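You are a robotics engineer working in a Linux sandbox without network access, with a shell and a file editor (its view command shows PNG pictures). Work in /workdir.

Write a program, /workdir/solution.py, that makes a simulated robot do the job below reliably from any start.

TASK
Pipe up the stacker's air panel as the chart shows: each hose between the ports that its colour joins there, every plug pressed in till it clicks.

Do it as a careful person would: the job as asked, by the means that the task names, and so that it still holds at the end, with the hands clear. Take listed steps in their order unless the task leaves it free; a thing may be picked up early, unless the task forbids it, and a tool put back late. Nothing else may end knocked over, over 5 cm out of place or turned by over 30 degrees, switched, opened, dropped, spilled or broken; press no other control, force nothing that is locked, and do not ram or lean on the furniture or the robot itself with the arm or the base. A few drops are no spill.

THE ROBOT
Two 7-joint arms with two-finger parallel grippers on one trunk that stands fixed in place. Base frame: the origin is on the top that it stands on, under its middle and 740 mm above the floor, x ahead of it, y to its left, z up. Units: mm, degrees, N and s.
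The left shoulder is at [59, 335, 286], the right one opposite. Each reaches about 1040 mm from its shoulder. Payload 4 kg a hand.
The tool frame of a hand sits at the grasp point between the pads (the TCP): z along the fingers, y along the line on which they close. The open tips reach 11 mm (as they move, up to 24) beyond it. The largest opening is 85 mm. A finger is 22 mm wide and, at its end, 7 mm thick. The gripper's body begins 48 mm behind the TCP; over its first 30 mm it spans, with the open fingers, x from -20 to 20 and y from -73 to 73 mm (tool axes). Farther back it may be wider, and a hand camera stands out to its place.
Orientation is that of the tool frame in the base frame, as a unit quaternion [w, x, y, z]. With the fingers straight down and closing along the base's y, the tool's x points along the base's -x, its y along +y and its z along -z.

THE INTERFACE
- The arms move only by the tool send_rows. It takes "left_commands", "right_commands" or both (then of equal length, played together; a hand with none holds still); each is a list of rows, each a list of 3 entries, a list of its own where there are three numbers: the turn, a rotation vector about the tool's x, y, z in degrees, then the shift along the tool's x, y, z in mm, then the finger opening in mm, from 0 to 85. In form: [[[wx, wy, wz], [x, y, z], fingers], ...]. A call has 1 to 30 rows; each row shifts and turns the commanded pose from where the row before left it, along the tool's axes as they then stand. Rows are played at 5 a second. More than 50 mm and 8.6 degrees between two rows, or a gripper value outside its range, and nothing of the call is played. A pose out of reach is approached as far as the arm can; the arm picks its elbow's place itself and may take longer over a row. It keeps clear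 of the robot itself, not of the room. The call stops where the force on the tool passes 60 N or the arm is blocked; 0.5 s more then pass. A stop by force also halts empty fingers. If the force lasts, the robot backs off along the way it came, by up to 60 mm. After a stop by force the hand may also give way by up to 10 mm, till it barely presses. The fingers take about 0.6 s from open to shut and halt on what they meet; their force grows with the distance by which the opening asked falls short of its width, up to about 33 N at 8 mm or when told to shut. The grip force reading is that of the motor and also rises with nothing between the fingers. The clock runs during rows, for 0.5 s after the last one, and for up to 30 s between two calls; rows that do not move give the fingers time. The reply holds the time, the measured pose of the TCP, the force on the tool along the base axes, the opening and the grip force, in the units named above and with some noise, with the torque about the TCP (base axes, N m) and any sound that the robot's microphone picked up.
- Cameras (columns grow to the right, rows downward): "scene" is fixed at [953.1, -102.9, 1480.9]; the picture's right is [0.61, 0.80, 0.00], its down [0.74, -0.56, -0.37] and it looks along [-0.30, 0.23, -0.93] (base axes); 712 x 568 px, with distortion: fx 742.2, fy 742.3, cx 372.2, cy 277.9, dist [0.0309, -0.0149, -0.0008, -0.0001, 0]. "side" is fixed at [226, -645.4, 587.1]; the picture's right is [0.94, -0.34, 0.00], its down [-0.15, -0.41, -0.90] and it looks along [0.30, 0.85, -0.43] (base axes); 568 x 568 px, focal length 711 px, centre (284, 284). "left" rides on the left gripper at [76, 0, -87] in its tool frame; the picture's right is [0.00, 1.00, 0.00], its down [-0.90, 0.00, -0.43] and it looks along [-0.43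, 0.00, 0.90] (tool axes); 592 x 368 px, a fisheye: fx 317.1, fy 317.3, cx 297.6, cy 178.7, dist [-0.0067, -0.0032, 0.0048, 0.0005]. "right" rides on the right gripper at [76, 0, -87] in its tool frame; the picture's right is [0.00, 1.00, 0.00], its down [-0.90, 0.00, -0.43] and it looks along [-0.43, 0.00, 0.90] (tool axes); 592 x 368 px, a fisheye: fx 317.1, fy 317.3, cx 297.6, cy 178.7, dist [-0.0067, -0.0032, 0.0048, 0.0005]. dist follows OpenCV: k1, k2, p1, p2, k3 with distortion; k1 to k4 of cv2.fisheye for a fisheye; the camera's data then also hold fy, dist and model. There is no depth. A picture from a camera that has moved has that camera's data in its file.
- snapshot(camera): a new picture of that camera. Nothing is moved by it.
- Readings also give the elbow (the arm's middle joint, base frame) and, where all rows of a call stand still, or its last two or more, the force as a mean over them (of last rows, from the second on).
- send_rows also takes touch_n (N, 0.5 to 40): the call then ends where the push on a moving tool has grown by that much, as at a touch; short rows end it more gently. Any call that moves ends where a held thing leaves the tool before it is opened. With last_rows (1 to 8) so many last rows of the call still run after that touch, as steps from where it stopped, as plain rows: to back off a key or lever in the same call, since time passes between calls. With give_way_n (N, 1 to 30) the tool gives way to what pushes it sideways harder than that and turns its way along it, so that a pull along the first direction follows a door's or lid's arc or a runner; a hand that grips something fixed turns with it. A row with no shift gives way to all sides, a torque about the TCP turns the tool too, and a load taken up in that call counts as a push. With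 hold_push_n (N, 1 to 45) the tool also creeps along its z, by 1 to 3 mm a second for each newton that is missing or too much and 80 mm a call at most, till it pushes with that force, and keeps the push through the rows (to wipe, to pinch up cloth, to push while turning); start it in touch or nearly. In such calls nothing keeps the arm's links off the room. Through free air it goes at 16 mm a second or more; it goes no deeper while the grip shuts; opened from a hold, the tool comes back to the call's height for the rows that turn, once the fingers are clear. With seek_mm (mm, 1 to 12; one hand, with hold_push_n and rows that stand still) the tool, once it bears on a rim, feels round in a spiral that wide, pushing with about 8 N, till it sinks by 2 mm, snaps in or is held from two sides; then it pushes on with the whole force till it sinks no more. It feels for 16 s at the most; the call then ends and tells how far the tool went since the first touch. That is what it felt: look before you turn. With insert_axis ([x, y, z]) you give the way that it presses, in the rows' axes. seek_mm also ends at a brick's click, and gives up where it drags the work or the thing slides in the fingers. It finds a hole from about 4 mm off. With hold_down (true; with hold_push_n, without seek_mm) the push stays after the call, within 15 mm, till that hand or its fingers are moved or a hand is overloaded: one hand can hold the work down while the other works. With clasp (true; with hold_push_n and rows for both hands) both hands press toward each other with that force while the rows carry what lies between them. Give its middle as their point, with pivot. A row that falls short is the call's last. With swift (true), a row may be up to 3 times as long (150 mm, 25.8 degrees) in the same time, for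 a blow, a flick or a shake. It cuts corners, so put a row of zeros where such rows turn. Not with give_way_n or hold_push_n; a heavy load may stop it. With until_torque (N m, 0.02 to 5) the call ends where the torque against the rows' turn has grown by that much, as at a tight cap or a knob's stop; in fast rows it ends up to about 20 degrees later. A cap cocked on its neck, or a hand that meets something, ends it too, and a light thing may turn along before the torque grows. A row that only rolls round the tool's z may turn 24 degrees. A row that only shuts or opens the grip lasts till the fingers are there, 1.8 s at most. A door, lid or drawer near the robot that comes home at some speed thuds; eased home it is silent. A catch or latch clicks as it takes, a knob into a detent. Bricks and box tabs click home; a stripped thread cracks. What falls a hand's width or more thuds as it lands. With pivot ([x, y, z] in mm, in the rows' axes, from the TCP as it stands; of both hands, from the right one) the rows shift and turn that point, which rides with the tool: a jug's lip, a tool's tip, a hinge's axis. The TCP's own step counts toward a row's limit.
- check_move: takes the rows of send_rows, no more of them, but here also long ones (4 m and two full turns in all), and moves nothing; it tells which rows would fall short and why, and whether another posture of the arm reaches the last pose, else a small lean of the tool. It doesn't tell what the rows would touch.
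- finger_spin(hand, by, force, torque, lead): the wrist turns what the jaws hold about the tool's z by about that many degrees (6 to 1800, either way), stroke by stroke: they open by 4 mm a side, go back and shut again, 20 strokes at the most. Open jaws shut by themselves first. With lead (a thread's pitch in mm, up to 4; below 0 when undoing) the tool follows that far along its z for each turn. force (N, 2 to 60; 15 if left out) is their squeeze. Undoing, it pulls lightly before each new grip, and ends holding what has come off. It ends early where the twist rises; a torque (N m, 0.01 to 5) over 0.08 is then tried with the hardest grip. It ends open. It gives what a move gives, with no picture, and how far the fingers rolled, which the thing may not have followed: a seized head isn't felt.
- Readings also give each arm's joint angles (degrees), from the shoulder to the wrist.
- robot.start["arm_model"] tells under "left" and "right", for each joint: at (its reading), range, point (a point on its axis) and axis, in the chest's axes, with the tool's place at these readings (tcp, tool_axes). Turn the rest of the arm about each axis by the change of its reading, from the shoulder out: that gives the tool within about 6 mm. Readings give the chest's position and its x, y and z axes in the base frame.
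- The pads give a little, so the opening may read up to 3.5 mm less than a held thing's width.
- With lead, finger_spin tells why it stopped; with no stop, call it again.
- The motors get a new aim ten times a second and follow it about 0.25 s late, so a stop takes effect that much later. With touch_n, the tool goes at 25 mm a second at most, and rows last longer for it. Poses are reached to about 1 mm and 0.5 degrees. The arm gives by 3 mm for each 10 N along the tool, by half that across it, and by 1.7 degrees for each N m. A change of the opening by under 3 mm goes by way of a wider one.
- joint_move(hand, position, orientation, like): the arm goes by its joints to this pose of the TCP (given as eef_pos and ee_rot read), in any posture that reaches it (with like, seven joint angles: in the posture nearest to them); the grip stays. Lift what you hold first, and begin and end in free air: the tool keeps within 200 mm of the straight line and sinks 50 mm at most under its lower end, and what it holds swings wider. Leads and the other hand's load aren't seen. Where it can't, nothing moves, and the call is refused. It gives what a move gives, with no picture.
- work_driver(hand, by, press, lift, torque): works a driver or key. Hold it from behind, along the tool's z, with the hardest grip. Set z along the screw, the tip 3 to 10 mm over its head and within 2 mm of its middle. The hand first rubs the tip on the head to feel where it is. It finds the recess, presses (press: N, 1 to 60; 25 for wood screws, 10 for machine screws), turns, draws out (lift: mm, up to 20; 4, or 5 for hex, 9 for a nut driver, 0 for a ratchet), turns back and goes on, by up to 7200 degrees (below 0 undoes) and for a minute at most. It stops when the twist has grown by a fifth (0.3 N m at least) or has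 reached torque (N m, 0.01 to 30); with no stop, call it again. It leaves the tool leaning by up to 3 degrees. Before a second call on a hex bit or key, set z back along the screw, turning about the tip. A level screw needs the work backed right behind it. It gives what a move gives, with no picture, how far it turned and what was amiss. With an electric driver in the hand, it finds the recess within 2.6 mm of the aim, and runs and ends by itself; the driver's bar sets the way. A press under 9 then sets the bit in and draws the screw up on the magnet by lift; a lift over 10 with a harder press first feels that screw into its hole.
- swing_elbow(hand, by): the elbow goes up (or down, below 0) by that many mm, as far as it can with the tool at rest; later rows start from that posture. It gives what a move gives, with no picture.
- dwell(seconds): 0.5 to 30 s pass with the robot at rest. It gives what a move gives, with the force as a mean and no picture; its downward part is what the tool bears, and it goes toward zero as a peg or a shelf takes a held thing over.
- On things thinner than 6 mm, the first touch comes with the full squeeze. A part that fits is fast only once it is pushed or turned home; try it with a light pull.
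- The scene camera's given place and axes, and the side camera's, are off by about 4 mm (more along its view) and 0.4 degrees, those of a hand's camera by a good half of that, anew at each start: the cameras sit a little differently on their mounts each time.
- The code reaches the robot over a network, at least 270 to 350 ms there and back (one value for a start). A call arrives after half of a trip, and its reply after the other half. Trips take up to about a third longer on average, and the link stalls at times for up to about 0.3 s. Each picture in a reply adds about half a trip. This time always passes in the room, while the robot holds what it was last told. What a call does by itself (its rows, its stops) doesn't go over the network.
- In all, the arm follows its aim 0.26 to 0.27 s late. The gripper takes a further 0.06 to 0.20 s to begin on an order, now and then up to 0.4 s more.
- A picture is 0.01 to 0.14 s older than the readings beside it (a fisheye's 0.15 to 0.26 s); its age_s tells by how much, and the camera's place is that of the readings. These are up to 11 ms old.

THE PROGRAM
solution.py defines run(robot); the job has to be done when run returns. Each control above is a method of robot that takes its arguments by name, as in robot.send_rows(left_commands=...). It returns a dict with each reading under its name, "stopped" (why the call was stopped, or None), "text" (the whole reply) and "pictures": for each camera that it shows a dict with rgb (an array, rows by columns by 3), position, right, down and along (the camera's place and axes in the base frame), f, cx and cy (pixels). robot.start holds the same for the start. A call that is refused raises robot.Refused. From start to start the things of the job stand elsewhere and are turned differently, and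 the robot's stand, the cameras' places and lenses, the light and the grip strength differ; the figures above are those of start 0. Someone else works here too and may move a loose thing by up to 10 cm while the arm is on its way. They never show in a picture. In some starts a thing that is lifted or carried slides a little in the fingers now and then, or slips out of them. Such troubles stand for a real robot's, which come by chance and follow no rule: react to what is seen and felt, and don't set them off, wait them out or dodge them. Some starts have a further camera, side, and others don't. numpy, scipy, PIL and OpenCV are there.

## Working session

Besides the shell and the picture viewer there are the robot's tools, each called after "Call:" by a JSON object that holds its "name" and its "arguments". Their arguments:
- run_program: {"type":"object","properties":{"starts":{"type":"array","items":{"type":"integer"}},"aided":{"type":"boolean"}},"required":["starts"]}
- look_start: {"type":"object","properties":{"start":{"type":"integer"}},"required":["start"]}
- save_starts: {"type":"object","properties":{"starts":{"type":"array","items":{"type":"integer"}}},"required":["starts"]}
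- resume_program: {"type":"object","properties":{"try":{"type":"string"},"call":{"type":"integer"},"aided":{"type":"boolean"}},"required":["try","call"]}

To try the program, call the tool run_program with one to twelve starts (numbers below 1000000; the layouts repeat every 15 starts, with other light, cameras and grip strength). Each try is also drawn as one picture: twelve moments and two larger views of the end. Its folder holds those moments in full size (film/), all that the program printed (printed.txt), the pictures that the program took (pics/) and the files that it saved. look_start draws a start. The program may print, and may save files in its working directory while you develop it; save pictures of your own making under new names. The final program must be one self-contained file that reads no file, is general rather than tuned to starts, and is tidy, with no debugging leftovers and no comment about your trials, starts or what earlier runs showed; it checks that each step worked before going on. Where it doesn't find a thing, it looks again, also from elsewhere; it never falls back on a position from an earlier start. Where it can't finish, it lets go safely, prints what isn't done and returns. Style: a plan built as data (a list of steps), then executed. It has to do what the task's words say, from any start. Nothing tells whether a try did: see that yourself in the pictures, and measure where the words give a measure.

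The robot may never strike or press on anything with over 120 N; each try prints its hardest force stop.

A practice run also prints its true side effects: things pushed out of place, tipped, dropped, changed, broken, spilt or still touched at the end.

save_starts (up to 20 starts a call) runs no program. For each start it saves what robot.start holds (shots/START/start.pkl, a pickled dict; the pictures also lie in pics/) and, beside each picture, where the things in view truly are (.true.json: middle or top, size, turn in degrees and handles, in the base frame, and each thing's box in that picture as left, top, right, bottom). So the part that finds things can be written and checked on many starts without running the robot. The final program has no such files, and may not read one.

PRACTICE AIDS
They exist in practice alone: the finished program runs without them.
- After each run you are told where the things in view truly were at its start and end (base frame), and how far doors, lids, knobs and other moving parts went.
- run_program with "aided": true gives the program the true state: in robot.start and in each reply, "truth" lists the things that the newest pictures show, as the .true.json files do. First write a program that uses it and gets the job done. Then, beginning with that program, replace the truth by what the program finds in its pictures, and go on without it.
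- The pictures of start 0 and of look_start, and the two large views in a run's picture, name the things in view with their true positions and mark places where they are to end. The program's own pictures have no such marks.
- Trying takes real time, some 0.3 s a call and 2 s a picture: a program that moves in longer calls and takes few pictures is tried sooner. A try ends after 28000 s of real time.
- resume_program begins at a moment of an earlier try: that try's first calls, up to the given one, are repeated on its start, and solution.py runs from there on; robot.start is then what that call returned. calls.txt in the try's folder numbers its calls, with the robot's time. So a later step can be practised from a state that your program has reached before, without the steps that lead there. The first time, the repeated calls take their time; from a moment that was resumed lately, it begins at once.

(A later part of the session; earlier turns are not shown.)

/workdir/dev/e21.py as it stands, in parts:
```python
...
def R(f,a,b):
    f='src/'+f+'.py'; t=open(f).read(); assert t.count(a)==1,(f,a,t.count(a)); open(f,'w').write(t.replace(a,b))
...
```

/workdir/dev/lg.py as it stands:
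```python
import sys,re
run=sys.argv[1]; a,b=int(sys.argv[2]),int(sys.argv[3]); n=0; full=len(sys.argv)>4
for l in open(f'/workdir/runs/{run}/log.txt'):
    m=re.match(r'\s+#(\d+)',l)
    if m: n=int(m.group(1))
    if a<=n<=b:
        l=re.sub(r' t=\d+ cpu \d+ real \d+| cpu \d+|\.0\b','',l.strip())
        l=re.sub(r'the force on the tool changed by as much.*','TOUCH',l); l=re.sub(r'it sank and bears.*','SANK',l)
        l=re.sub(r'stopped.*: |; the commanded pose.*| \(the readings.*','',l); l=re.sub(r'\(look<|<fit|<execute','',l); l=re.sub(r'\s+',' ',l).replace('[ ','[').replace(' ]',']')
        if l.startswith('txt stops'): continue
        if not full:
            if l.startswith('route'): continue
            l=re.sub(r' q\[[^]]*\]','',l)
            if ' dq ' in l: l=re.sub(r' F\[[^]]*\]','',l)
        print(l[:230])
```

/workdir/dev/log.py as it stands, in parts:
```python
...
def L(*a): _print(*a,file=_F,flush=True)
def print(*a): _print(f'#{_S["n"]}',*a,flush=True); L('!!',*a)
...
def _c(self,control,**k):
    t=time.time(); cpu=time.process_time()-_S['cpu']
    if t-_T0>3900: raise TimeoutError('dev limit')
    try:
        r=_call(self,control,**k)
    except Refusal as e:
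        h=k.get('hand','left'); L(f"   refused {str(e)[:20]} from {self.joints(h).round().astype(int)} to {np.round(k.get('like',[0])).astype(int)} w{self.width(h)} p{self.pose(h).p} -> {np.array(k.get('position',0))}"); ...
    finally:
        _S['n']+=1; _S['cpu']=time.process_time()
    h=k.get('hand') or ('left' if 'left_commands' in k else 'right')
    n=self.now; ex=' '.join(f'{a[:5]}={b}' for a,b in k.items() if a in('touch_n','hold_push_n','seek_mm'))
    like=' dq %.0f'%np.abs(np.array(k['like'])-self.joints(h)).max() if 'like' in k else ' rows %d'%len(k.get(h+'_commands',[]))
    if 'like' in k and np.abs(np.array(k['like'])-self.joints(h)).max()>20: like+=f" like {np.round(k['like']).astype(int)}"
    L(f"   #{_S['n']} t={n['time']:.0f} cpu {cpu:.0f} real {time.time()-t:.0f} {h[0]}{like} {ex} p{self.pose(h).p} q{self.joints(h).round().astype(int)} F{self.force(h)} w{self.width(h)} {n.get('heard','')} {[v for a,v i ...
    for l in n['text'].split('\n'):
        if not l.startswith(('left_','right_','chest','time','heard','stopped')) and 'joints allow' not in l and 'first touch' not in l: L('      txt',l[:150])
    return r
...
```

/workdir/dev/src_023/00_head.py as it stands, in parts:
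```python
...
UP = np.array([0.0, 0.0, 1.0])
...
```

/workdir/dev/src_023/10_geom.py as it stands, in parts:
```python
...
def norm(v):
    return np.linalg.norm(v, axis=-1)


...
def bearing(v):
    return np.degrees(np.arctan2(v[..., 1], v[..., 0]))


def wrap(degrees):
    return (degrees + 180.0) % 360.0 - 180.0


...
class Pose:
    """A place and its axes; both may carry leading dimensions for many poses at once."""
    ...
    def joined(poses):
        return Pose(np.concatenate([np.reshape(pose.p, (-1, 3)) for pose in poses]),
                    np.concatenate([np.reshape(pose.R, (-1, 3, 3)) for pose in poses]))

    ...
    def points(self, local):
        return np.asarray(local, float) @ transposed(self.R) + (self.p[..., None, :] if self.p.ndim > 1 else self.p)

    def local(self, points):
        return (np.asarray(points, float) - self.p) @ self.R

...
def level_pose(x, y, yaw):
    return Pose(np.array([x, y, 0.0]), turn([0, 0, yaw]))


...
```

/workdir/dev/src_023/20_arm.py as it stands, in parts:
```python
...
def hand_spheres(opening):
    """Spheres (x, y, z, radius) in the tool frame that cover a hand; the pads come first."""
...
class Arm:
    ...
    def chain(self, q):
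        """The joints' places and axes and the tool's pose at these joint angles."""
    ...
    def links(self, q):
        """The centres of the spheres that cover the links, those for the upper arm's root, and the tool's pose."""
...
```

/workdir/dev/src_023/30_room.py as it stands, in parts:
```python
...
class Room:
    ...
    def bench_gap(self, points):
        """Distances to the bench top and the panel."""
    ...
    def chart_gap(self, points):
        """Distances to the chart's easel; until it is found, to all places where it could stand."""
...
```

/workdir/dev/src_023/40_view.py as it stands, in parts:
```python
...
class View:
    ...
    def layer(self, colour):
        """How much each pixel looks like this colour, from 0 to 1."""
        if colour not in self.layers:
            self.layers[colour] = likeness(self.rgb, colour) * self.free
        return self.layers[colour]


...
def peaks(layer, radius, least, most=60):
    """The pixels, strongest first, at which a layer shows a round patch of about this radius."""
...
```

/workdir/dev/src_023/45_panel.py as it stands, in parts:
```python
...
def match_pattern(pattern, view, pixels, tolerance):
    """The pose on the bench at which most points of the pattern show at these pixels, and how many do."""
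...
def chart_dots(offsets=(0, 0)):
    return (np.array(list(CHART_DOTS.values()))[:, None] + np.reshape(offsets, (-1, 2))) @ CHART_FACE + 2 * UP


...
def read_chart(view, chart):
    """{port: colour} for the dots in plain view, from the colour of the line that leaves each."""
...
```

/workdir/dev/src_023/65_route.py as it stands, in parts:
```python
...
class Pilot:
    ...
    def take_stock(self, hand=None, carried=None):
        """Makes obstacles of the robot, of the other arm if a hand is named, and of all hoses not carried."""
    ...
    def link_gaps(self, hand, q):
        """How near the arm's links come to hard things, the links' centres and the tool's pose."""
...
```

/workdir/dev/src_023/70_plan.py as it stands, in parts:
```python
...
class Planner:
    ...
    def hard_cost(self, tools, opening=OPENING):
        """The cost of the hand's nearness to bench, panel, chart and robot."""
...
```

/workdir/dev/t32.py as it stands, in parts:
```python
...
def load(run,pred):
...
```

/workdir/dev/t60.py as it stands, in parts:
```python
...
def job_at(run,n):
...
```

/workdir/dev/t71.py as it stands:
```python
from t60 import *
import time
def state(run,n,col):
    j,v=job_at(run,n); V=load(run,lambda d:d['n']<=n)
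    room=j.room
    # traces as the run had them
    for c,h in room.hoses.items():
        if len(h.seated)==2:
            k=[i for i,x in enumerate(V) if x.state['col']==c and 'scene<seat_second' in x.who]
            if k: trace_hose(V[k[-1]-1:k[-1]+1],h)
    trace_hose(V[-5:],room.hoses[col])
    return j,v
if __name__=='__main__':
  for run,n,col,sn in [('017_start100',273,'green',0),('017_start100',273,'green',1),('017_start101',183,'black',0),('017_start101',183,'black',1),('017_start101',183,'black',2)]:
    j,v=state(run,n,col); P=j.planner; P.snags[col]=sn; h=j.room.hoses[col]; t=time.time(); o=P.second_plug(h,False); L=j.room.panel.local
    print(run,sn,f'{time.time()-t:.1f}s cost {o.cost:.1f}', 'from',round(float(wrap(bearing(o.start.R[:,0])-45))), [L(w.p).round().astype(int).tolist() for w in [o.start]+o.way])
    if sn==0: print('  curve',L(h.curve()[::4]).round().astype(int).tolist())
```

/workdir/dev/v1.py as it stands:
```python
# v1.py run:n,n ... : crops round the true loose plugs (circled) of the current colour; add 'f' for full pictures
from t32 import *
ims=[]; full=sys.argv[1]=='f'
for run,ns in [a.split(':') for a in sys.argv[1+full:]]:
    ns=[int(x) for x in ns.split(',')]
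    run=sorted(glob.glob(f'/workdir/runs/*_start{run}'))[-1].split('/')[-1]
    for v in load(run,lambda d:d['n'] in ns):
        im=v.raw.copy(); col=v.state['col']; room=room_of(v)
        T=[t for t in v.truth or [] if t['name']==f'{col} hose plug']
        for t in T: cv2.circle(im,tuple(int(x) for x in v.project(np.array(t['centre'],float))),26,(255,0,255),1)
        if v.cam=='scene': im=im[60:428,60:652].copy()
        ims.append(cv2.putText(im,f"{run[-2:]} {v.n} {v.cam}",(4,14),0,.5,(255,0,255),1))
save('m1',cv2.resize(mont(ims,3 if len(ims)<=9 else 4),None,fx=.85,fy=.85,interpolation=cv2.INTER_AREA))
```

```bash
cd /workdir/runs; for d in 023_start2*; do f=$d/log.txt; echo "$d snaps $(grep -c snap $f) pop $(grep -c -i ' pop' $f) thud $(grep -c thud $f) leant $(grep -c leant $f)"; done; f=023_start240/log.txt; grep -n -i "force\|leant\|60 N\|passed" $f | cut -c1-260; n=$(grep -n "leant" $f | head -1 | cut -d: -f1); sed -n "$((n-14)),$((n+10))p" $f | cut -c1-240
```

```text
023_start212 snaps 10 pop 0 thud 0 leant 0
023_start213 snaps 10 pop 0 thud 0 leant 0
023_start214 snaps 10 pop 0 thud 0 leant 0
023_start225 snaps 10 pop 0 thud 0 leant 0
023_start230 snaps 10 pop 0 thud 0 leant 0
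023_start233 snaps 10 pop 0 thud 0 leant 0
023_start236 snaps 10 pop 0 thud 0 leant 0
023_start239 snaps 10 pop 0 thud 0 leant 0
023_start240 snaps 10 pop 0 thud 0 leant 2
023_start248 snaps 10 pop 0 thud 0 leant 0
023_start251 snaps 10 pop 0 thud 0 leant 0
023_start254 snaps 10 pop 0 thud 0 leant 0
103:   #67 t=198 cpu 0 real 6 l rows 8 touch=5 p[666.3 418.   81.5] q[ 15  55  41 124  31 -59 140] F[ 0.7  0.8 -3. ] w15.6   the force on the tool changed by as much as was asked; the commanded p
211:   #134 t=382 cpu 0 real 5 l rows 7 touch=5 p[573.9 511.5  93.9] q[  2  41   2 115  92  37  35] F[ 0.6  1.  -3.5] w15.9   the force on the tool changed by as much as was asked; the commanded p
243:   #152 t=433 cpu 0 real 4 l rows 1  p[534.8 519.2  71.9] q[ -1  41   1 114  78  35  18] F[-0.2 -0.7  2.3] w5.6   the force on the tool passed its limit at 60 N (the readings are from 
244:      txt stops so far: 1, the hardest at 60 N
246:      txt stops so far: 1, the hardest at 60 N
248:   #154 t=444 cpu 0 real 6 l rows 6 touch=5 p[574.7 448.1  73.2] q[-1 61 -5 62 29 85 37] F[0.  1.  1.5] w5.3   the force on the tool changed by as much as was asked; the commanded p
249:      txt stops so far: 1, the hardest at 60 N
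252:      txt stops so far: 1, the hardest at 60 N
254:      txt stops so far: 1, the hardest at 60 N
259:      txt stops so far: 1, the hardest at 60 N
264:      txt stops so far: 1, the hardest at 60 N
267:      txt stops so far: 1, the hardest at 60 N
271:      txt stops so far: 1, the hardest at 60 N
275:      txt stops so far: 1, the hardest at 60 N
277:      txt stops so far: 1, the hardest at 60 N
279:      txt stops so far: 1, the hardest at 60 N
281:      txt stops so far: 1, the hardest at 60 N
283:      txt stops so far: 1, the hardest at 60 N
286:      txt stops so far: 1, the hardest at 60 N
287:   #173 t=493 cpu 0 real 3 l rows 7 touch=5 p[656.3 376.2  87.1] q[ 26  63  46  61 -17  73  83] F[-2.9 -0.9  0.5] w15.8   the force on the tool changed by as much as was asked; the commanded p
288:      txt stops so far: 1, the hardest at 60 N
291:      txt stops so far: 1, the hardest at 60 N
293:      txt stops so far: 1, the hardest at 60 N
295:      txt stops so far: 1, the hardest at 60 N
297:      txt stops so far: 1, the hardest at 60 N
304:      txt stops so far: 1, the hardest at 60 N
306:      txt stops so far: 1, the hardest at 60 N
308:      txt stops so far: 1, the hardest at 60 N
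319:      txt stops so far: 1, the hardest at 60 N
321:      txt stops so far: 1, the hardest at 60 N
323:      txt stops so far: 1, the hardest at 60 N
328:      txt stops so far: 1, the hardest at 60 N
329:!! Mishap: the left upper arm leant on something, up to 6 N
331:      txt the left upper arm leant on something, up to 6 N
332:      txt stops so far: 1, the hardest at 60 N
335:      txt stops so far: 1, the hardest at 60 N
337:      txt stops so far: 1, the hardest at 60 N
339:      txt stops so far: 1, the hardest at 60 N
341:      txt stops so far: 1, the hardest at 60 N
345:      txt stops so far: 1, the hardest at 60 N
346:   #196 t=575 cpu 0 real 3 l rows 7 touch=5 p[507.  468.3 101.8] q[ 12  49  69 129 -98  72 -48] F[-1.6  0.7  0.4] w16.2   the force on the tool changed by as much as was asked; the commanded p
347:      txt stops so far: 1, the hardest at 60 N
350:      txt stops so far: 1, the hardest at 60 N
352:      txt stops so far: 1, the hardest at 60 N
354:      txt stops so far: 1, the hardest at 60 N
356:      txt stops so far: 1, the hardest at 60 N
362:      txt stops so far: 1, the hardest at 60 N
369:      txt stops so far: 1, the hardest at 60 N
371:      txt stops so far: 1, the hardest at 60 N
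375:      txt stops so far: 1, the hardest at 60 N
376:   #210 t=614 cpu 0 real 3 l rows 6 touch=6 p[326.8 177.3  27.8] q[  82   57   19  115   31   50 -156] F[0.2 0.6 1.4] w31.7   the force on the tool changed by as much as was asked; the commanded p
377:      txt stops so far: 1, the hardest at 60 N
380:      txt stops so far: 1, the hardest at 60 N
382:      txt stops so far: 1, the hardest at 60 N
390:      txt stops so far: 1, the hardest at 60 N
392:      txt stops so far: 1, the hardest at 60 N
394:      txt stops so far: 1, the hardest at 60 N
397:      txt stops so far: 1, the hardest at 60 N
399:      txt stops so far: 1, the hardest at 60 N
401:      txt stops so far: 1, the hardest at 60 N
405:      txt stops so far: 1, the hardest at 60 N
410:      txt stops so far: 1, the hardest at 60 N
412:      txt stops so far: 1, the hardest at 60 N
414:      txt stops so far: 1, the hardest at 60 N
418:      txt stops so far: 1, the hardest at 60 N
423:      txt stops so far: 1, the hardest at 60 N
430:      txt stops so far: 1, the hardest at 60 N
431:   #232 t=668 cpu 0 real 6 l rows 7 touch=5 p[591.1 304.8  83.3] q[29 54 16 76 21 67 57] F[ 0.6  0.6 -2.9] w16.1   the force on the tool changed by as much as was asked; the commanded p
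432:      txt stops so far: 1, the hardest at 60 N
435:      txt stops so far: 1, the hardest at 60 N
437:      txt stops so far: 1, the hardest at 60 N
439:      txt stops so far: 1, the hardest at 60 N
441:      txt stops so far: 1, the hardest at 60 N
443:      txt stops so far: 1, the hardest at 60 N
447:      txt stops so far: 1, the hardest at 60 N
453:      txt stops so far: 1, the hardest at 60 N
457:      txt stops so far: 1, the hardest at 60 N
459:      txt stops so far: 1, the hardest at 60 N
462:      txt stops so far: 1, the hardest at 60 N
464:      txt stops so far: 1, the hardest at 60 N
467:      txt stops so far: 1, the hardest at 60 N
470:      txt stops so far: 1, the hardest at 60 N
471:   #250 t=709 cpu 0 real 5 l rows 7 touch=5 p[466.7 403.   93.8] q[ 33  36  25 121  42  31  55] F[ 0.7 -0.2 -3.9] w16.0   the force on the tool changed by as much as was asked; the commanded p
472:      txt stops so far: 1, the hardest at 60 N
475:      txt stops so far: 1, the hardest at 60 N
477:      txt stops so far: 1, the hardest at 60 N
479:      txt stops so far: 1, the hardest at 60 N
481:      txt stops so far: 1, the hardest at 60 N
483:      txt stops so far: 1, the hardest at 60 N
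489:      txt stops so far: 1, the hardest at 60 N
496:      txt stops so far: 1, the hardest at 60 N
498:      txt stops so far: 1, the hardest at 60 N
500:      txt stops so far: 1, the hardest at 60 N
502:      txt stops so far: 1, the hardest at 60 N
506:      txt stops so far: 1, the hardest at 60 N
508:      txt stops so far: 1, the hardest at 60 N
510:      txt stops so far: 1, the hardest at 60 N
512:      txt stops so far: 1, the hardest at 60 N
518:      txt stops so far: 1, the hardest at 60 N
520:      txt stops so far: 1, the hardest at 60 N
522:      txt stops so far: 1, the hardest at 60 N
526:      txt stops so far: 1, the hardest at 60 N
531:      txt stops so far: 1, the hardest at 60 N
537:      txt stops so far: 1, the hardest at 60 N
538:   #279 t=789 cpu 0 real 8 l rows 7 touch=5 p[402.5 335.8  94.2] q[  41   33   16  127 -136  -38 -141] F[-0.2 -1.5 -3.6] w16.1   the force on the tool changed by as much as was asked; the commanded p
539:      txt stops so far: 1, the hardest at 60 N
542:      txt stops so far: 1, the hardest at 60 N
544:      txt stops so far: 1, the hardest at 60 N
546:      txt stops so far: 1, the hardest at 60 N
548:      txt stops so far: 1, the hardest at 60 N
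550:      txt stops so far: 1, the hardest at 60 N
554:      txt stops so far: 1, the hardest at 60 N
560:      txt stops so far: 1, the hardest at 60 N
564:      txt stops so far: 1, the hardest at 60 N
566:      txt stops so far: 1, the hardest at 60 N
568:      txt stops so far: 1, the hardest at 60 N
570:      txt stops so far: 1, the hardest at 60 N
573:      txt stops so far: 1, the hardest at 60 N
575:      txt stops so far: 1, the hardest at 60 N
579:      txt stops so far: 1, the hardest at 60 N
580:   #298 t=844 cpu 0 real 7 l rows 7 touch=5 p[627.6 344.1  84.7] q[  13   66    2   47 -156  -92 -136] F[-2.5  0.7 -3.1] w15.9   the force on the tool changed by as much as was asked; the commanded p
581:      txt stops so far: 1, the hardest at 60 N
584:      txt stops so far: 1, the hardest at 60 N
586:      txt stops so far: 1, the hardest at 60 N
588:      txt stops so far: 1, the hardest at 60 N
590:      txt stops so far: 1, the hardest at 60 N
596:      txt stops so far: 1, the hardest at 60 N
602:      txt stops so far: 1, the hardest at 60 N
604:      txt stops so far: 1, the hardest at 60 N
608:      txt stops so far: 1, the hardest at 60 N
611:      txt stops so far: 1, the hardest at 60 N
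613:      txt stops so far: 1, the hardest at 60 N
615:      txt stops so far: 1, the hardest at 60 N
618:      txt stops so far: 1, the hardest at 60 N
620:      txt stops so far: 1, the hardest at 60 N
622:      txt stops so far: 1, the hardest at 60 N
626:      txt stops so far: 1, the hardest at 60 N
631:      txt stops so far: 1, the hardest at 60 N
637:      txt stops so far: 1, the hardest at 60 N
638:   #324 t=915 cpu 0 real 5 l rows 7 touch=5 p[493.9 221.6  98.8] q[  51   39   21  109 -146  -41 -122] F[ 0.8 -0.7 -3. ] w15.9   the force on the tool changed by as much as was asked; the commanded p
639:      txt stops so far: 1, the hardest at 60 N
642:      txt stops so far: 1, the hardest at 60 N
644:      txt stops so far: 1, the hardest at 60 N
646:      txt stops so far: 1, the hardest at 60 N
648:      txt stops so far: 1, the hardest at 60 N
650:      txt stops so far: 1, the hardest at 60 N
655:      txt stops so far: 1, the hardest at 60 N
661:      txt stops so far: 1, the hardest at 60 N
665:      txt stops so far: 1, the hardest at 60 N
668:      txt stops so far: 1, the hardest at 60 N
671:      txt stops so far: 1, the hardest at 60 N
673:      txt stops so far: 1, the hardest at 60 N
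675:      txt stops so far: 1, the hardest at 60 N
678:      txt stops so far: 1, the hardest at 60 N
679:   #342 t=956 cpu 0 real 5 l rows 7 touch=5 p[564.7 280.2  84.7] q[  14   60  -12   62 -150  -89 -151] F[ 0.5 -1.1 -3.8] w16.2   the force on the tool changed by as much as was asked; the commanded p
680:      txt stops so far: 1, the hardest at 60 N
683:      txt stops so far: 1, the hardest at 60 N
685:      txt stops so far: 1, the hardest at 60 N
687:      txt stops so far: 1, the hardest at 60 N
689:      txt stops so far: 1, the hardest at 60 N
691:      txt stops so far: 1, the hardest at 60 N
697:      txt stops so far: 1, the hardest at 60 N
706:      txt stops so far: 1, the hardest at 60 N
708:      txt stops so far: 1, the hardest at 60 N
710:      txt stops so far: 1, the hardest at 60 N
712:      txt stops so far: 1, the hardest at 60 N
      route cost 1540.3 direct time 11.1 stops 2
      route cost 1952.0 direct time 11.1 stops 2
      route cost 78.2 direct time 3.4 stops 1
   #185 t=534 cpu 9 real 12 l dq 7  p[672.9 614.5 374.6] q[-34  56  47  22 -83 109 -74] F[-0.6  0.7  0.5] w31.8   
      txt stops so far: 1, the hardest at 60 N
   #186 t=536 cpu 0 real 2 l dq 5  p[673.7 557.3 207.9] q[-23  67  58  30 -82 112 -63] F[-0.7 -1.3  0.4] w31.8   
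      txt stops so far: 1, the hardest at 60 N
   #187 t=541 cpu 0 real 4 l rows 10 touch=8 p[678.2 536.4 115.2] q[-17  72  58  44 -81 104 -53] F[0.5 0.2 0.9] w31.8   
      txt stops so far: 1, the hardest at 60 N
      miss [-1.5  0.2 -0.8] 0.2deg
   #188 look left (look<refresh<g) cpu 0 true []
   refresh [688.  507.1  26.4] ax[   1    2 -100] m1.06 v3
   #189 t=546 cpu 1 real 3 l rows 7 touch=12 p[682.5 524.8  65.6] q[-15  75  58  47 -83 100 -50] F[-0.1 -0.3  0.1] w31.8   
      txt stops so far: 1, the hardest at 60 N
!! Mishap: the left upper arm leant on something, up to 6 N
   #190 t=548 cpu 0 real 2 l rows 6 touch=6 p[686.6 518.8  44.3] q[-14  76  57  48 -83  97 -50] F[-0.4  1.3 -0.3] w31.8   
      txt the left upper arm leant on something, up to 6 N
      txt stops so far: 1, the hardest at 60 N
      miss [ 2.1 -0.4  1.1] 0.4deg
   #191 t=550 cpu 0 real 3 l rows 1  p[686.8 519.2  44.7] q[-14  76  57  48 -83  98 -50] F[-0.1  0.2  0.3] w16.2   
      txt stops so far: 1, the hardest at 60 N
   #192 t=551 cpu 0 real 2 l rows 2  p[683.5 519.   59.6] q[-14  75  57  48 -82  98 -50] F[ 0.4 -0.3 -0.4] w16.2   
      txt stops so far: 1, the hardest at 60 N
   #193 t=563 cpu 0 real 26 l rows 30 touch=9 p[580.9 506.7 272.6] q[  4  41  72  91 -72  89 -69] F[0.8 0.1 0.3] w16.2   
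      txt stops so far: 1, the hardest at 60 N
```

```bash
cd /workdir/dev; export OMP_NUM_THREADS=1 OPENBLAS_NUM_THREADS=1; sed -i "s/'heard','stopped'))/'heard','stopped','stops so'))/" log.py; f=../runs/023_start240/log.txt; sed -n "226,250p" $f | grep -v "stops so far" | cut -c1-190; cat > t91.py <<'EOF'
from t71 import *
j,v=job_at('023_start240',188); arm=j.rig.arms['left']; j.pilot.take_stock('left')
print('chart',j.room.chart.p,bearing(j.room.chart.R[:,0]))
for q in ([-15,75,58,47,-83,100,-50],[-14,76,57,48,-83,97,-50],[-14.4,75.6,57,48,-83,97,-50],[-14,75,57,48,-82,98,-50]):
    q=np.array(q,float); links,root,tool=arm.links(q)
    print(q,'root',j.room.chart_gap(root)-arm.ROOT_RADIUS,'links',j.room.chart_gap(links)-arm.LINK_RADII,j.pilot.link_gaps('left',q)[0].round(1))
print(j.room.chart.local(root),j.room.chart.local(links[:3]))
EOF
python3 t91.py; python3 v1.py 240:149,157 2>&1 | tail -3; grep -n "glob" v1.py
```

```text
   #145 look scene (scene<follow<locate) cpu 0 true []
second_plug None
shifting red left cost 23.5 tilt 55 plug [ 67.5 183.   34. ] x-from -135 grip [ 12.5   0.  -34.6] back 18 top [ 23.9 -74.5  21. ] -> [ 31.8 113.4  31. ] dir 177
      route cost 21.8 direct time 5.4 stops 2
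      route cost 17.4 direct time 4.6 stops 1
      route cost 19.4 direct time 4.8 stops 2
      route cost 22.4 direct time 5.8 stops 2
      route cost 18.7 direct time 6.2 stops 2
   #146 t=417 cpu 6 real 7 l dq 2  p[424.9 728.2 594.5] q[-26   9   4  63  36  75  17] F[0.7 1.  0.9] w31.8   
   #147 t=420 cpu 0 real 3 l dq 0  p[516.9 478.5 231.2] q[ -3  22 -10 108  54  54  45] F[0.2 0.5 1.1] w31.8   
   #148 t=425 cpu 0 real 3 l rows 10 touch=8 p[527.1 501.5 138.6] q[ -2  32  -4 113  65  42  31] F[ 0.4  0.1 -0.2] w31.8   
      miss [ 2.  -0.2 -1.2] 0.4deg
   #149 look left (look<refresh<g) cpu 0 true []
   refresh [540.3 532.9  33.9] ax[ 25   0 -97] m0.69 v2
   #150 t=429 cpu 1 real 3 l rows 7 touch=12 p[528.5 514.4  89.8] q[ -2  38   0 115  74  36  21] F[-1.5 -0.7 -0.3] w31.8   
      miss [-1.8 -0.5  1.2] 0.6deg
   #151 t=431 cpu 0 real 2 l rows 6 touch=6 p[531.6 520.8  67.1] q[ -1  42   1 114  78  35  17] F[-0.2  0.8  0.5] w31.8   
   #152 t=433 cpu 0 real 4 l rows 1  p[534.8 519.2  71.9] q[ -1  41   1 114  78  35  18] F[-0.2 -0.7  2.3] w5.6   the force on the tool passed its limit at 60 N (the readings are from 
   #153 t=442 cpu 0 real 18 l rows 26 touch=9 p[573.1 448.4  91.4] q[-1 59 -5 62 29 86 38] F[-0.6 -0.2  0.4] w5.3   
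      miss [-0.1  0.7 -1.7] 0.3deg
   #154 t=444 cpu 0 real 6 l rows 6 touch=5 p[574.7 448.1  73.2] q[-1 61 -5 62 29 85 37] F[0.  1.  1.5] w5.3   the force on the tool changed by as much as was asked; the commanded p
      miss [1.5 0.4 4.1] 0.3deg
chart [357.51 465.     0.  ] 47.11269788169005
[-15.  75.  58.  47. -83. 100. -50.] root [ 0.8   8.72 35.16 63.82] links [ 71.29 135.46 187.01 188.41 175.32 171.6  181.73 190.15] 10.4
[-14.  76.  57.  48. -83.  97. -50.] root [ 1.12  9.47 36.04 64.83] links [ 72.57 137.48 189.79 190.4  176.64 171.   179.09 187.94] 11.4
[-14.4  75.6  57.   48.  -83.   97.  -50. ] root [ 1.    9.18 35.7  64.44] links [ 72.08 136.7  188.72 189.11 175.16 169.73 178.23 187.4 ] 11.0
[-14.  75.  57.  48. -82.  98. -50.] root [ 1.47 10.04 36.79 65.79] links [ 73.75 139.36 192.41 193.76 180.63 175.24 183.21 191.75] 12.4
[[-246.75  120.79  298.04]
 [-219.84   99.96  306.67]
 [-196.76   73.26  315.3 ]
 [-174.77   44.89  323.94]] [[-143.78   31.34  332.42]
 [ -51.11  -28.14  360.45]
 [  44.99  -89.83  389.52]]
6:    run=sorted(glob.glob(f'/workdir/runs/*_start{run}'))[-1].split('/')[-1]
```

```bash
cd /workdir/dev; export OMP_NUM_THREADS=1 OPENBLAS_NUM_THREADS=1; cat > t92.py <<'EOF'
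from t71 import *
import re
j,v=job_at('023_start240',149); arm=j.rig.arms['left']; j.pilot.take_stock('left'); L=j.room.panel.local
tool=arm.chain(np.array([-1,42,1,114,78,35,17.]))[2]; tool=Pose(np.array([531.6,520.8,67.1]),tool.R)
for w in (32,24,16,6):
    sp=hand_spheres(w); pts=tool.points(sp[:,:3]); g=j.room.bench_gap(pts)-sp[:,3]; print(w,g.min().round(1),L(pts[g.argmin()]),j.planner.hard_cost(Pose.joined([tool]),w))
print(L(tool.points(hand_spheres(32)[:18:3,:3])))
for d in sorted(glob.glob('/workdir/runs/02[23]_start*')+glob.glob('/workdir/runs/018_start*')):
    run=d.split('/')[-1]
    if int(run.split('start')[1])%15 not in (0,11,5,12,7): continue
    with open(d+'/log.pkl','rb') as f:
        while True:
            r=pickle.load(f)
            if r['state'] and r['state']['chart']: break
    j.room.chart=Pose(*r['state']['chart'])
    Q=[(int(m[1]),np.array(m[2].split(),float)) for m in re.finditer(r'#(\d+) t=\S+ cpu \S+ real \S+ l .*? q\[([^\]]+)\]',open(d+'/log.txt').read())]
    g=j.room.chart_gap(arm.links(np.array([q for _,q in Q]))[1]).min(-1)-52
    print(run,int(run.split('start')[1])%15,j.room.chart.p[:2].round(1),round(bearing(j.room.chart.R[:,0]),1),[(Q[i][0],round(float(g[i]),1)) for i in np.argsort(g)[:4]],(g<5).sum())
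EOF
python3 t92.py
```

```text
32 3.8 [ 73.17 167.25  52.52] [0.02]
24 2.7 [ 70.8  170.18  51.02] [0.96]
16 3.2 [ 68.27 173.03  49.76] [0.34]
6 5.5 [ 64.9  176.5   48.49] [0.]
[[ 80.37 177.36  60.93]
 [ 76.77 172.31  56.72]
 [ 73.17 167.25  52.52]
 [ 53.85 204.28  51.29]
 [ 50.25 199.23  47.08]
 [ 46.64 194.17  42.88]]
018_start105 0 [356.  455.9] 47.1 [(31, 0.2), (30, 0.2), (29, 1.0), (170, 2.1)] 10
018_start110 5 [420.7 552.2] 47.8 [(140, 81.7), (89, 82.0), (91, 83.0), (90, 83.0)] 0
018_start112 7 [469.2 514.8] 43.9 [(87, 63.9), (86, 63.9), (85, 67.3), (83, 67.8)] 0
018_start116 11 [324.6 483.9] 45.8 [(137, 16.7), (105, 17.7), (106, 17.9), (107, 17.9)] 0
018_start117 12 [446.9 518. ] 45.6 [(25, 56.6), (22, 56.6), (153, 68.8), (137, 70.1)] 0
018_start125 5 [421.  545.5] 47.9 [(148, 60.5), (149, 64.9), (151, 69.2), (152, 69.9)] 0
018_start131 11 [326.4 489.9] 46.0 [(134, 17.7), (103, 21.0), (101, 21.1), (104, 22.2)] 0
022_start200 5 [418.4 549. ] 47.6 [(130, 65.5), (133, 71.5), (86, 73.3), (134, 73.5)] 0
022_start202 7 [467.5 519.8] 44.3 [(76, 59.9), (103, 76.3), (104, 76.3), (102, 76.9)] 0
022_start206 11 [323.9 485.2] 46.1 [(137, 7.7), (133, 10.3), (134, 10.3), (132, 11.0)] 0
022_start207 12 [448.6 521. ] 46.1 [(65, 53.4), (138, 56.2), (90, 57.8), (89, 57.8)] 0
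022_start210 0 [359.1 455. ] 46.9 [(225, -3.4), (226, -3.4), (199, -3.2), (200, -3.2)] 19
023_start225 0 [355.2 455.7] 46.9 [(161, -1.1), (162, -1.0), (163, -0.3), (160, -0.1)] 6
023_start230 5 [418.7 552.2] 47.7 [(62, 79.3), (95, 83.4), (94, 83.4), (93, 83.9)] 0
023_start236 11 [324.6 489.1] 45.6 [(171, 16.1), (31, 24.7), (32, 24.7), (69, 25.3)] 0
023_start240 0 [355.2 454.1] 47.3 [(189, -10.0), (190, -9.7), (191, -9.7), (192, -9.3)] 22
023_start251 11 [326.4 489.1] 46.0 [(152, 23.7), (154, 24.1), (155, 25.3), (156, 25.3)] 0
```

View /workdir/dev/m1.png

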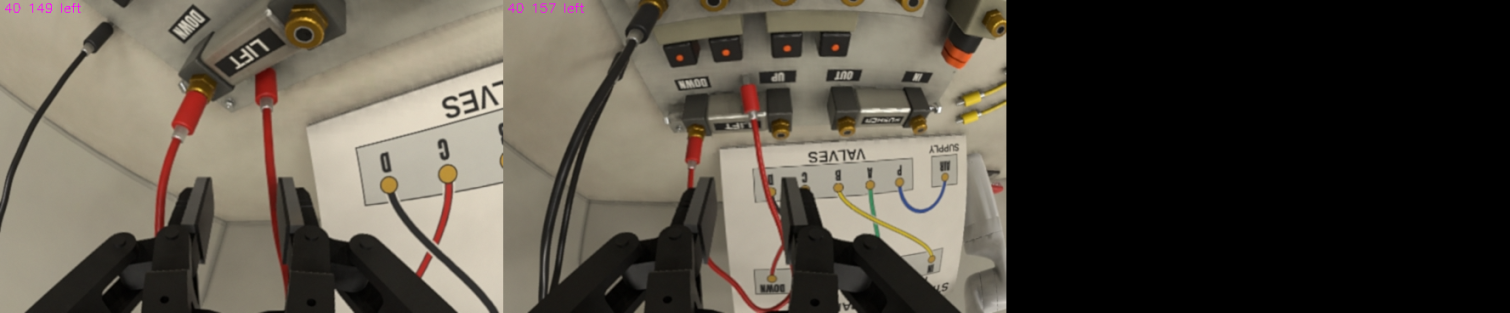

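```bash
cd /workdir/dev; export OMP_NUM_THREADS=1 OPENBLAS_NUM_THREADS=1; cat > t93.py <<'EOF'
import re,glob,numpy as np
rows=[]
for d in sorted(glob.glob('/workdir/runs/02[23]_start*')+glob.glob('/workdir/runs/01[5-8]_start*')):
    cur=None; prev=None
    for l in open(d+'/log.txt'):
        m=re.match(r'(staging|shifting|first_plug|second_plug) (\w+) \w+ cost \S+ tilt (\S+)',l)
        if m:
            b=re.search(r'back (\d+)',l); cur=(m[1],int(m[3]),int(b[1]) if b else 0)
        m=re.search(r'#(\d+) t=.* rows (\d+) (.*?)p\[([^\]]+)\].* F\[([^\]]+)\] w(\S+)',l)
        if m:
            p=np.array(m[4].split(),float); w=float(m[6]); F=np.array(m[5].split(),float)
            if prev and prev[1]>20 and w<18 and cur: rows.append((cur,d[-12:],m[1],w,round(p[2]-prev[0][2],1),round(float(np.linalg.norm(F)),1)))
            prev=(p,w)
from collections import defaultdict
G=defaultdict(list)
for r in rows: G[(r[0][2],r[0][0],r[0][1])].append(r)
for k in sorted(G):
    g=G[k]; print(k,len(g),'maxF',max(r[5] for r in g),'n>12:',sum(r[5]>12 for r in g),[(r[3],float(r[4]),r[5]) for r in g][:9] if k[0]==18 else '')
EOF
python3 t93.py; grep -n "def find_chart" -A28 src/45_panel.py; grep -c "read_chart" ../runs/02[23]_*/log.txt | sed 's/.*start//' | tr '\n' ' '
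```

```text
(0, 'first_plug', 35) 137 maxF 2.2 n>12: 0 
(0, 'first_plug', 45) 233 maxF 5.4 n>12: 0 
(0, 'first_plug', 55) 544 maxF 6.3 n>12: 0 
(0, 'first_plug', 65) 6 maxF 1.6 n>12: 0 
(0, 'second_plug', 35) 17 maxF 8.6 n>12: 0 
(0, 'second_plug', 45) 30 maxF 7.4 n>12: 0 
(0, 'second_plug', 55) 278 maxF 4.6 n>12: 0 
(0, 'second_plug', 65) 53 maxF 5.0 n>12: 0 
(0, 'second_plug', 75) 8 maxF 3.8 n>12: 0 
(0, 'shifting', 15) 2 maxF 1.7 n>12: 0 
(0, 'shifting', 35) 7 maxF 3.0 n>12: 0 
(0, 'shifting', 55) 4 maxF 1.0 n>12: 0 
(0, 'staging', -60) 6 maxF 4.2 n>12: 0 
(0, 'staging', -45) 28 maxF 5.3 n>12: 0 
(0, 'staging', -30) 38 maxF 4.0 n>12: 0 
(0, 'staging', -15) 45 maxF 2.2 n>12: 0 
(0, 'staging', 15) 27 maxF 3.2 n>12: 0 
(0, 'staging', 35) 15 maxF 4.1 n>12: 0 
(0, 'staging', 55) 6 maxF 5.6 n>12: 0 
(18, 'shifting', 35) 2 maxF 0.4 n>12: 0 [(15.5, -0.2, 0.3), (15.3, -0.4, 0.4)]
(18, 'shifting', 55) 9 maxF 2.4 n>12: 0 [(8.4, 1.5, 1.3), (8.6, 1.6, 1.5), (8.7, 0.1, 0.2), (8.2, 1.4, 1.8), (8.3, 1.1, 1.5), (8.3, -0.3, 0.2), (5.6, 4.8, 2.4), (8.8, 0.5, 1.1), (8.5, 0.4, 0.4)]
(18, 'staging', -30) 2 maxF 3.3 n>12: 0 [(8.7, 0.5, 0.2), (8.6, -1.7, 3.3)]
(18, 'staging', -15) 2 maxF 0.2 n>12: 0 [(8.7, 0.0, 0.1), (8.4, 0.0, 0.2)]
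(18, 'staging', 15) 1 maxF 0.1 n>12: 0 [(15.8, 0.1, 0.1)]
(45, 'shifting', 15) 1 maxF 0.2 n>12: 0 
(45, 'shifting', 55) 1 maxF 0.1 n>12: 0 
(45, 'staging', -45) 5 maxF 3.9 n>12: 0 
(45, 'staging', -30) 4 maxF 4.0 n>12: 0 
(45, 'staging', 35) 1 maxF 2.8 n>12: 0 
(45, 'staging', 55) 2 maxF 0.2 n>12: 0 
(75, 'shifting', 15) 3 maxF 0.3 n>12: 0 
(75, 'shifting', 35) 1 maxF 2.5 n>12: 0 
(75, 'staging', -45) 1 maxF 0.7 n>12: 0 
(75, 'staging', -30) 4 maxF 3.3 n>12: 0 
(75, 'staging', 15) 1 maxF 0.1 n>12: 0 
(105, 'shifting', 15) 1 maxF 0.7 n>12: 0 
(105, 'shifting', 35) 3 maxF 1.0 n>12: 0 
(105, 'shifting', 55) 4 maxF 1.4 n>12: 0 
(105, 'staging', -45) 1 maxF 0.1 n>12: 0 
40:def find_chart(view, distance):
41-    """The chart's pose from the pattern of its amber dots, or None."""
42-    pixels = peaks(view.layer("brass"), 6.0 * view.f[0] / distance, 0.15, 45)
43-    pose, count = match_pattern(chart_dots()[:, 0], view, pixels, 7.0)
44-    return pose if count >= 7 else None
45-
46-
47-def read_chart(view, chart):
48-    """{port: colour} for the dots in plain view, from the colour of the line that leaves each."""
49-    radius, angle = grid(np.arange(11, 19, 2), np.arange(0, 360, 6))
50-    colours = {}
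51-    for name, ring in zip(CHART_DOTS, chart_dots(radius[:, None] * heading(angle)[:, :2])):
52-        points = chart.points(ring)
53-        strength = {c: np.sort(view.sample(view.layer(c), points))[-10:].mean() for c in COLOURS}
54-        strength["black"] = min(strength["black"], 0.4)  # a dot's name is black too
55-        colour = max(strength, key=strength.get)
56-        if strength[colour] > 0.3 and view.shows(points).all():
57-            colours[name] = colour
58-    return colours
59-
60-
61-def find_mouth(view, guess, reach):
62-    """The pixel of a port's bore, as a pale or dark disc in a brass ring near the guess, or None."""
63-    step = 0.4
64-    offsets = np.arange(-reach - 8, reach + 8.01, step)
65-    points = guess + np.stack(np.meshgrid(offsets, offsets, [0.0]), -1)[:, :, 0]
66-    rgb = view.sample(view.rgb, points)
67-    brass = (rgb[..., :2].mean(-1) - rgb[..., 2]) / (rgb.max(-1) + 0.15)
68-    y, x = np.mgrid[-20:21, -20:21] * step
200/log.txt:2 201/log.txt:1 202/log.txt:1 203/log.txt:2 204/log.txt:1 205/log.txt:2 206/log.txt:3 207/log.txt:2 208/log.txt:2 209/log.txt:2 210/log.txt:1 211/log.txt:1 212/log.txt:1 213/log.txt:1 214/log.txt:1 225/log.txt:3 230/log.txt:2 233/log.txt:1 236/log.txt:3 239/log.txt:2 240/log.txt:3 248/log.txt:1 251/log.txt:3 254/log.txt:2 
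```

```bash
cd /workdir/dev; export OMP_NUM_THREADS=1 OPENBLAS_NUM_THREADS=1; sed -n 1,39p src/45_panel.py; cat > t94.py <<'EOF'
from t71 import *
TR={5:(349,615,48),6:(464,619,42),7:(404,581,43),8:(433,626,51),10:(393,594,51),11:(258,553,46),12:(378,582,46),13:(-86,629,95),14:(-101,610,86),0:(289,521,47),1:(430,646,46),4:(447,603,39)}
for d in sorted(glob.glob('/workdir/runs/02[23]_start*')+glob.glob('/workdir/runs/01[78]_start*'),key=lambda d:int(d.split('start')[1])%15):
    run=d.split('/')[-1]; s=int(run.split('start')[1])
    if s%15 not in (0,11,5,14): continue
    T=level_pose(*TR[s%15]); out=[]
    for v in load(run,lambda d:'read_chart' in d['who']):
        dist=norm(v.pose.p-T.p-130*UP)
        pose,count=match_pattern(chart_dots()[:,0],v,peaks(v.layer("brass"),6.0*v.f[0]/dist,0.15,45),7.0)
        out.append(f"{count}:{T.local(pose.p)[:2].round(0)} {wrap(bearing(pose.R[:,0])-TR[s%15][2]):.1f} r{len(read_chart(v,pose))}" if pose is not None else '-')
    print(s%15,run,' | '.join(out))
EOF
timeout 500 python3 t94.py
```

```text
# ---------------------------------------------------------------- finding the panel and the chart

def match_pattern(pattern, view, pixels, tolerance):
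    """The pose on the bench at which most points of the pattern show at these pixels, and how many do."""
    found = view.on_level(pixels[:60], pattern[:, 2, None, None])[..., :2] @ [1, 1j]
    flat = pattern[:, :2] @ [1, 1j]
    i, j, k, m = grid(*map(np.arange, (len(flat), len(flat), found.shape[1], found.shape[1])))
    want, have = flat[j] - flat[i], found[j, m] - found[i, k]
    fits = (i < j) & (np.abs(want) > 80) & (np.abs(np.abs(want) - np.abs(have)) < tolerance)
    if not fits.any():
        return None, 0
    rotor = np.exp(1j * np.angle(have[fits] / want[fits]))
    shift = found[i, k][fits] - rotor * flat[i[fits]]
    miss = np.abs((shift[:, None] + rotor[:, None] * flat)[..., None] - found)
    miss = miss[np.maximum(0, 1 - (miss.min(-1) / tolerance) ** 2).sum(-1).argmax()]
    hit = miss.min(-1) < tolerance
    a, b = flat[hit], found[hit, miss.argmin(-1)[hit]]
    yaw = np.angle(np.vdot(a - a.mean(), b - b.mean()))
    shift = b.mean() - np.exp(1j * yaw) * a.mean()
    return level_pose(shift.real, shift.imag, np.degrees(yaw)), int(hit.sum())


def find_panel(view):
    """The panel's rough pose from the pattern of its brass ports, or None."""
    scale = view.f[0] / abs(view.pose.p[2] - 50)
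    layer = cv2.morphologyEx(view.layer("brass"), cv2.MORPH_CLOSE, np.ones((3, 3), np.uint8))
    golden = (view.rgb[..., :2].min(-1) - view.rgb[..., 2]) * view.free  # also where glare makes the brass pale
    for pixels, tolerance, least in ((blobs(layer, 30 * scale ** 2, 700 * scale ** 2), 9.0, 7),
                                     (peaks(golden, 9 * scale, 0.02), 6.0, 8)):
        pose, count = match_pattern(np.array(list(PORTS.values())), view, pixels, tolerance)
        if count >= least:
            return pose
    return None


def chart_dots(offsets=(0, 0)):
    return (np.array(list(CHART_DOTS.values()))[:, None] + np.reshape(offsets, (-1, 2))) @ CHART_FACE + 2 * UP


0 022_start210 10:[ -1. -95.] -0.1 r10
0 023_start225 8:[ -1. -93.] -0.1 r8 | 10:[ -1. -94.] 0.0 r9 | 10:[ -0. -93.] 0.2 r10
0 023_start240 10:[  0. -94.] 0.2 r9 | 10:[  0. -92.] 0.3 r9 | 10:[  1. -92.] 0.1 r10
0 018_start105 10:[ -1. -94.] -0.1 r10
0 017_start90 10:[ -0. -94.] -0.1 r10
5 022_start200 10:[ -2. -96.] -0.4 r9 | 10:[ -1. -95.] -0.3 r10
5 023_start230 10:[ -0. -95.] -0.4 r9 | 10:[  1. -94.] -0.5 r9Traceback (most recent call last):
  File "/workdir/dev/t94.py", line 7, in <module>
    for v in load(run,lambda d:'read_chart' in d['who']):
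             ~~~~^^^^^^^^^^^^^^^^^^^^^^^^^^^^^^^^^^^^^^^
  File "/workdir/dev/t32.py", line 4, in load
    with open(f'/workdir/runs/{run}/log.pkl','rb') as f:
         ~~~~^^^^^^^^^^^^^^^^^^^^^^^^^^^^^^^^^^^^^
FileNotFoundError: [Errno 2] No such file or directory: '/workdir/runs/017_start95/log.pkl'
```

```bash
cd /workdir/dev; export OMP_NUM_THREADS=1 OPENBLAS_NUM_THREADS=1; grep -n "chart" src/45_panel.py | tail -4; grep -n "def room_of" -A10 t*.py | head -14; cat > t95.py <<'EOF'
from t71 import *
with open('/workdir/runs/023_start240/log.pkl','rb') as f:
    for _ in range(12):
        r=pickle.load(f); print(r['n'],r['who'],r['state']['chart'] and r['state']['chart'][0])
EOF
python3 t95.py
```

```text
43:    pose, count = match_pattern(chart_dots()[:, 0], view, pixels, 7.0)
47:def read_chart(view, chart):
51:    for name, ring in zip(CHART_DOTS, chart_dots(radius[:, None] * heading(angle)[:, :2])):
52:        points = chart.points(ring)
t32.py:16:def room_of(v):
t32.py-17-    room=Room(); s=v.state; room.panel=Pose(*s['panel']); room.chart=s['chart'] and Pose(*s['chart'])
t32.py-18-    for c,ps in s['hoses'].items(): room.hoses[c].plugs=[Plug(c,m,a,k,p) for m,a,k,p in ps]
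t32.py-19-    return room
t32.py-20-RUNS=[os.path.basename(r) for r in sorted(glob.glob('/workdir/runs/012_*'))]
t32.py-21-if __name__=='__main__':
t32.py-22-  ims=[]
t32.py-23-  for run in RUNS:
t32.py-24-    out=[]
t32.py-25-    for v in load(run,lambda d:d['who'].startswith('look<hanging')):
t32.py-26-        room=room_of(v); col=v.state['col']; held=(v.tool*Pose(*v.state['grip']).inverse()).p
1 find_panel<execute<run None
4 look<look_at<read_chart None
6 look<look_at<read_chart [355.15 454.11   0.  ]
8 look<look_at<read_chart [353.81 463.9    0.  ]
10 look<look_at<survey_ports [357.51 465.     0.  ]
12 look<look_at<survey_ports [357.51 465.     0.  ]
14 look<look_at<survey_ports [357.51 465.     0.  ]
15 scene<find_hoses<g [357.51 465.     0.  ]
17 look<look_at<look_anew [357.51 465.     0.  ]
19 look<look_at<look_anew [357.51 465.     0.  ]
21 look<look_at<look_anew [357.51 465.     0.  ]
22 scene<follow<locate [357.51 465.     0.  ]
```

```bash
cd /workdir/dev; export OMP_NUM_THREADS=1 OPENBLAS_NUM_THREADS=1; sed -n 1,42p src/40_view.py; grep -n "def pose" -B1 -A4 src/40_view.py; F='r rows 0\|^miss\|^in-hand\|^txt'; python3 lg.py 023_start236 68 92 | grep -v "$F" | cut -c1-170
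```

```text
# ---------------------------------------------------------------- pictures

class Mount:
    """What is learnt about one camera: how it really sits, and the colour it gives the bench."""

    def __init__(self, spread):
        self.spread = np.array(spread, float)
        self.tints = []
        self.learn(np.zeros(6))

    def learn(self, error):
        self.error, self.correction = error, small_pose(error)


class View:
    """One picture with the geometry of its camera."""

    def __init__(self, picture, mount, tool=None, opening=None):
        self.mount, self.tool, self.opening = mount, tool, opening
        u, _, v = np.linalg.svd(np.array([picture["right"], picture["down"], picture["along"]], float).T)
        self.given = Pose(np.array(picture["position"], float), u @ v)
        self.f = np.array([picture["f"], picture.get("fy", picture["f"])], float)
        self.centre = np.array([picture["cx"], picture["cy"]], float)
        self.k = np.array(picture.get("dist", np.zeros(5)), float)
        self.fisheye = picture.get("model") == "fisheye"
        rgb = np.asarray(picture["rgb"], np.float32)
        self.rgb = rgb / self._bench_colour(rgb)
        self.layers = {}
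        self.free = self._past_fingers()

    def _bench_colour(self, rgb):
        pixels = rgb[::3, ::3].reshape(-1, 3) + 1
        grey = pixels.mean(1)
        pale = np.ptp(pixels, axis=1) < 0.4 * grey
        low, high = np.percentile(grey[pale], (60, 95))
        colour = np.median(pixels[pale & (grey >= low) & (grey <= high)], 0)
        self.mount.tints.append(colour / colour.mean())
        return (np.median(self.mount.tints, 0) * colour.mean()).astype(np.float32)

    def _past_fingers(self):
        """One where the picture shows the room, zero where it shows the hand that carries the camera."""
        free = np.ones(self.rgb.shape[:2], np.float32)
53-    @property
54:    def pose(self):
55-        return self.given * self.mount.correction
56-
57-    def _distort(self, n):
58-        k, x, y = self.k, n[..., :1], n[..., 1:]
#68 look scene (scene<follow<locate) true []
== fit red 2
refresh [838.8 534.3 8.] ax[-25 -97 0] m0.44 v1f | [792.7 545. 7.9] ax[-23 -97 -1] m0.43 v1f
#69 l dq 1 p[763.5 565.1 62.2] w32.5
#70 look left look_at<look_anew) true []
refresh [839.2 533.8 7.8] ax[-24 -97 0] m1.02 v2f | [792.6 544.9 7.6] ax[-23 -97 0] m0.94 v2f
#71 look scene (scene<follow<locate) true []
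first_plug None
staging red left cost 66.1 tilt -30 plug [255.2 14.7 7.6] x-from 124 grip [22.2 0. -104.8] back 105 top [0. 0. 262.8] -> [-62.9 -91.8 8.] dir 0
#72 l dq 1 p[741.3 576.9 101.] w32.5
#73 l dq 1 p[788.8 650.7 114.5] w32.5
#74 look left refresh<g) true []
refresh
!! fit the red hose: the red plug isn't where it was
== fit red 2
refresh
#75 l dq 3 p[736.3 546.6 169.8] w32.5
#76 look left look_at<look_anew) true []
refresh [838. 533.7 7.9] ax[-24 -97 1] m0.90 v1f | [791.4 545.2 7.9] ax[-24 -97 1] m0.88 v1f
#77 look scene (scene<follow<locate) true []
first_plug None
staging red left cost 70.5 tilt -30 plug [279.5 -25.4 7.9] x-from 117 grip [21.5 0. -104.8] back 105 top [0. 0. 262.1] -> [-187.1 -110.8 8.] dir -180
#78 l dq 0 p[844.4 640.9 114.5] w32.5
#79 look left refresh<g) true []
refresh
!! fit the red hose: the red plug isn't where it was
== fit red 2
refresh
#80 l dq 0 p[767. 556.8 120.2] w32.5
#81 look left look_at<look_anew) true []
refresh [792.2 545.1 7.8] ax[-24 -97 0] m0.72 v1f | [839. 533.7 7.8] ax[-23 -97 0] m0.67 v1f
#82 look scene (scene<follow<locate) true []
first_plug None
staging red left cost 67.5 tilt -30 plug [255.1 15. 7.8] x-from 120 grip [22.5 0. -104.8] back 105 top [0. 0. 263.2] -> [-63. -91.4 8.] dir 0
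#83 l dq 0 p[793.2 651.3 94.4] w32.5
#84 look left refresh<g) true []
refresh
!! fit the red hose: the red plug isn't where it was
== fit red 2
refresh
#85 l dq 2 p[767.6 556.9 120.4] w32.5
#86 look left look_at<look_anew) true []
refresh [792.3 545. 7.9] ax[-23 -97 0] m0.72 v1f | [839. 533.7 8.] ax[-24 -97 0] m0.67 v1f
#87 look scene (scene<follow<locate) true []
first_plug None
staging red left cost 87.6 tilt -45 plug [280.2 -26.1 8.] x-from 122 grip [17.4 0. 6.8] back 0 top [0. 0. 259.4] -> [-207.6 -90.3 8.] dir -180
#88 l dq 1 p[712.2 539.5 299.4] w32.5
#89 l dq 2 p[722. 375.3 363.6] w32.5
#90 l dq 1 p[762. 377.2 183.] w32.5
#91 l rows 16 touch=8 p[810.8 478.5 76.4] F[0. -1.5 -0.4] w32.5
#92 look left refresh<g) true []
refresh [838.9 533.8 7.8] ax[-24 -97 0] m0.90 v2f | [792.1 545.1 7.8] ax[-23 -97 0] m0.87 v2f
```

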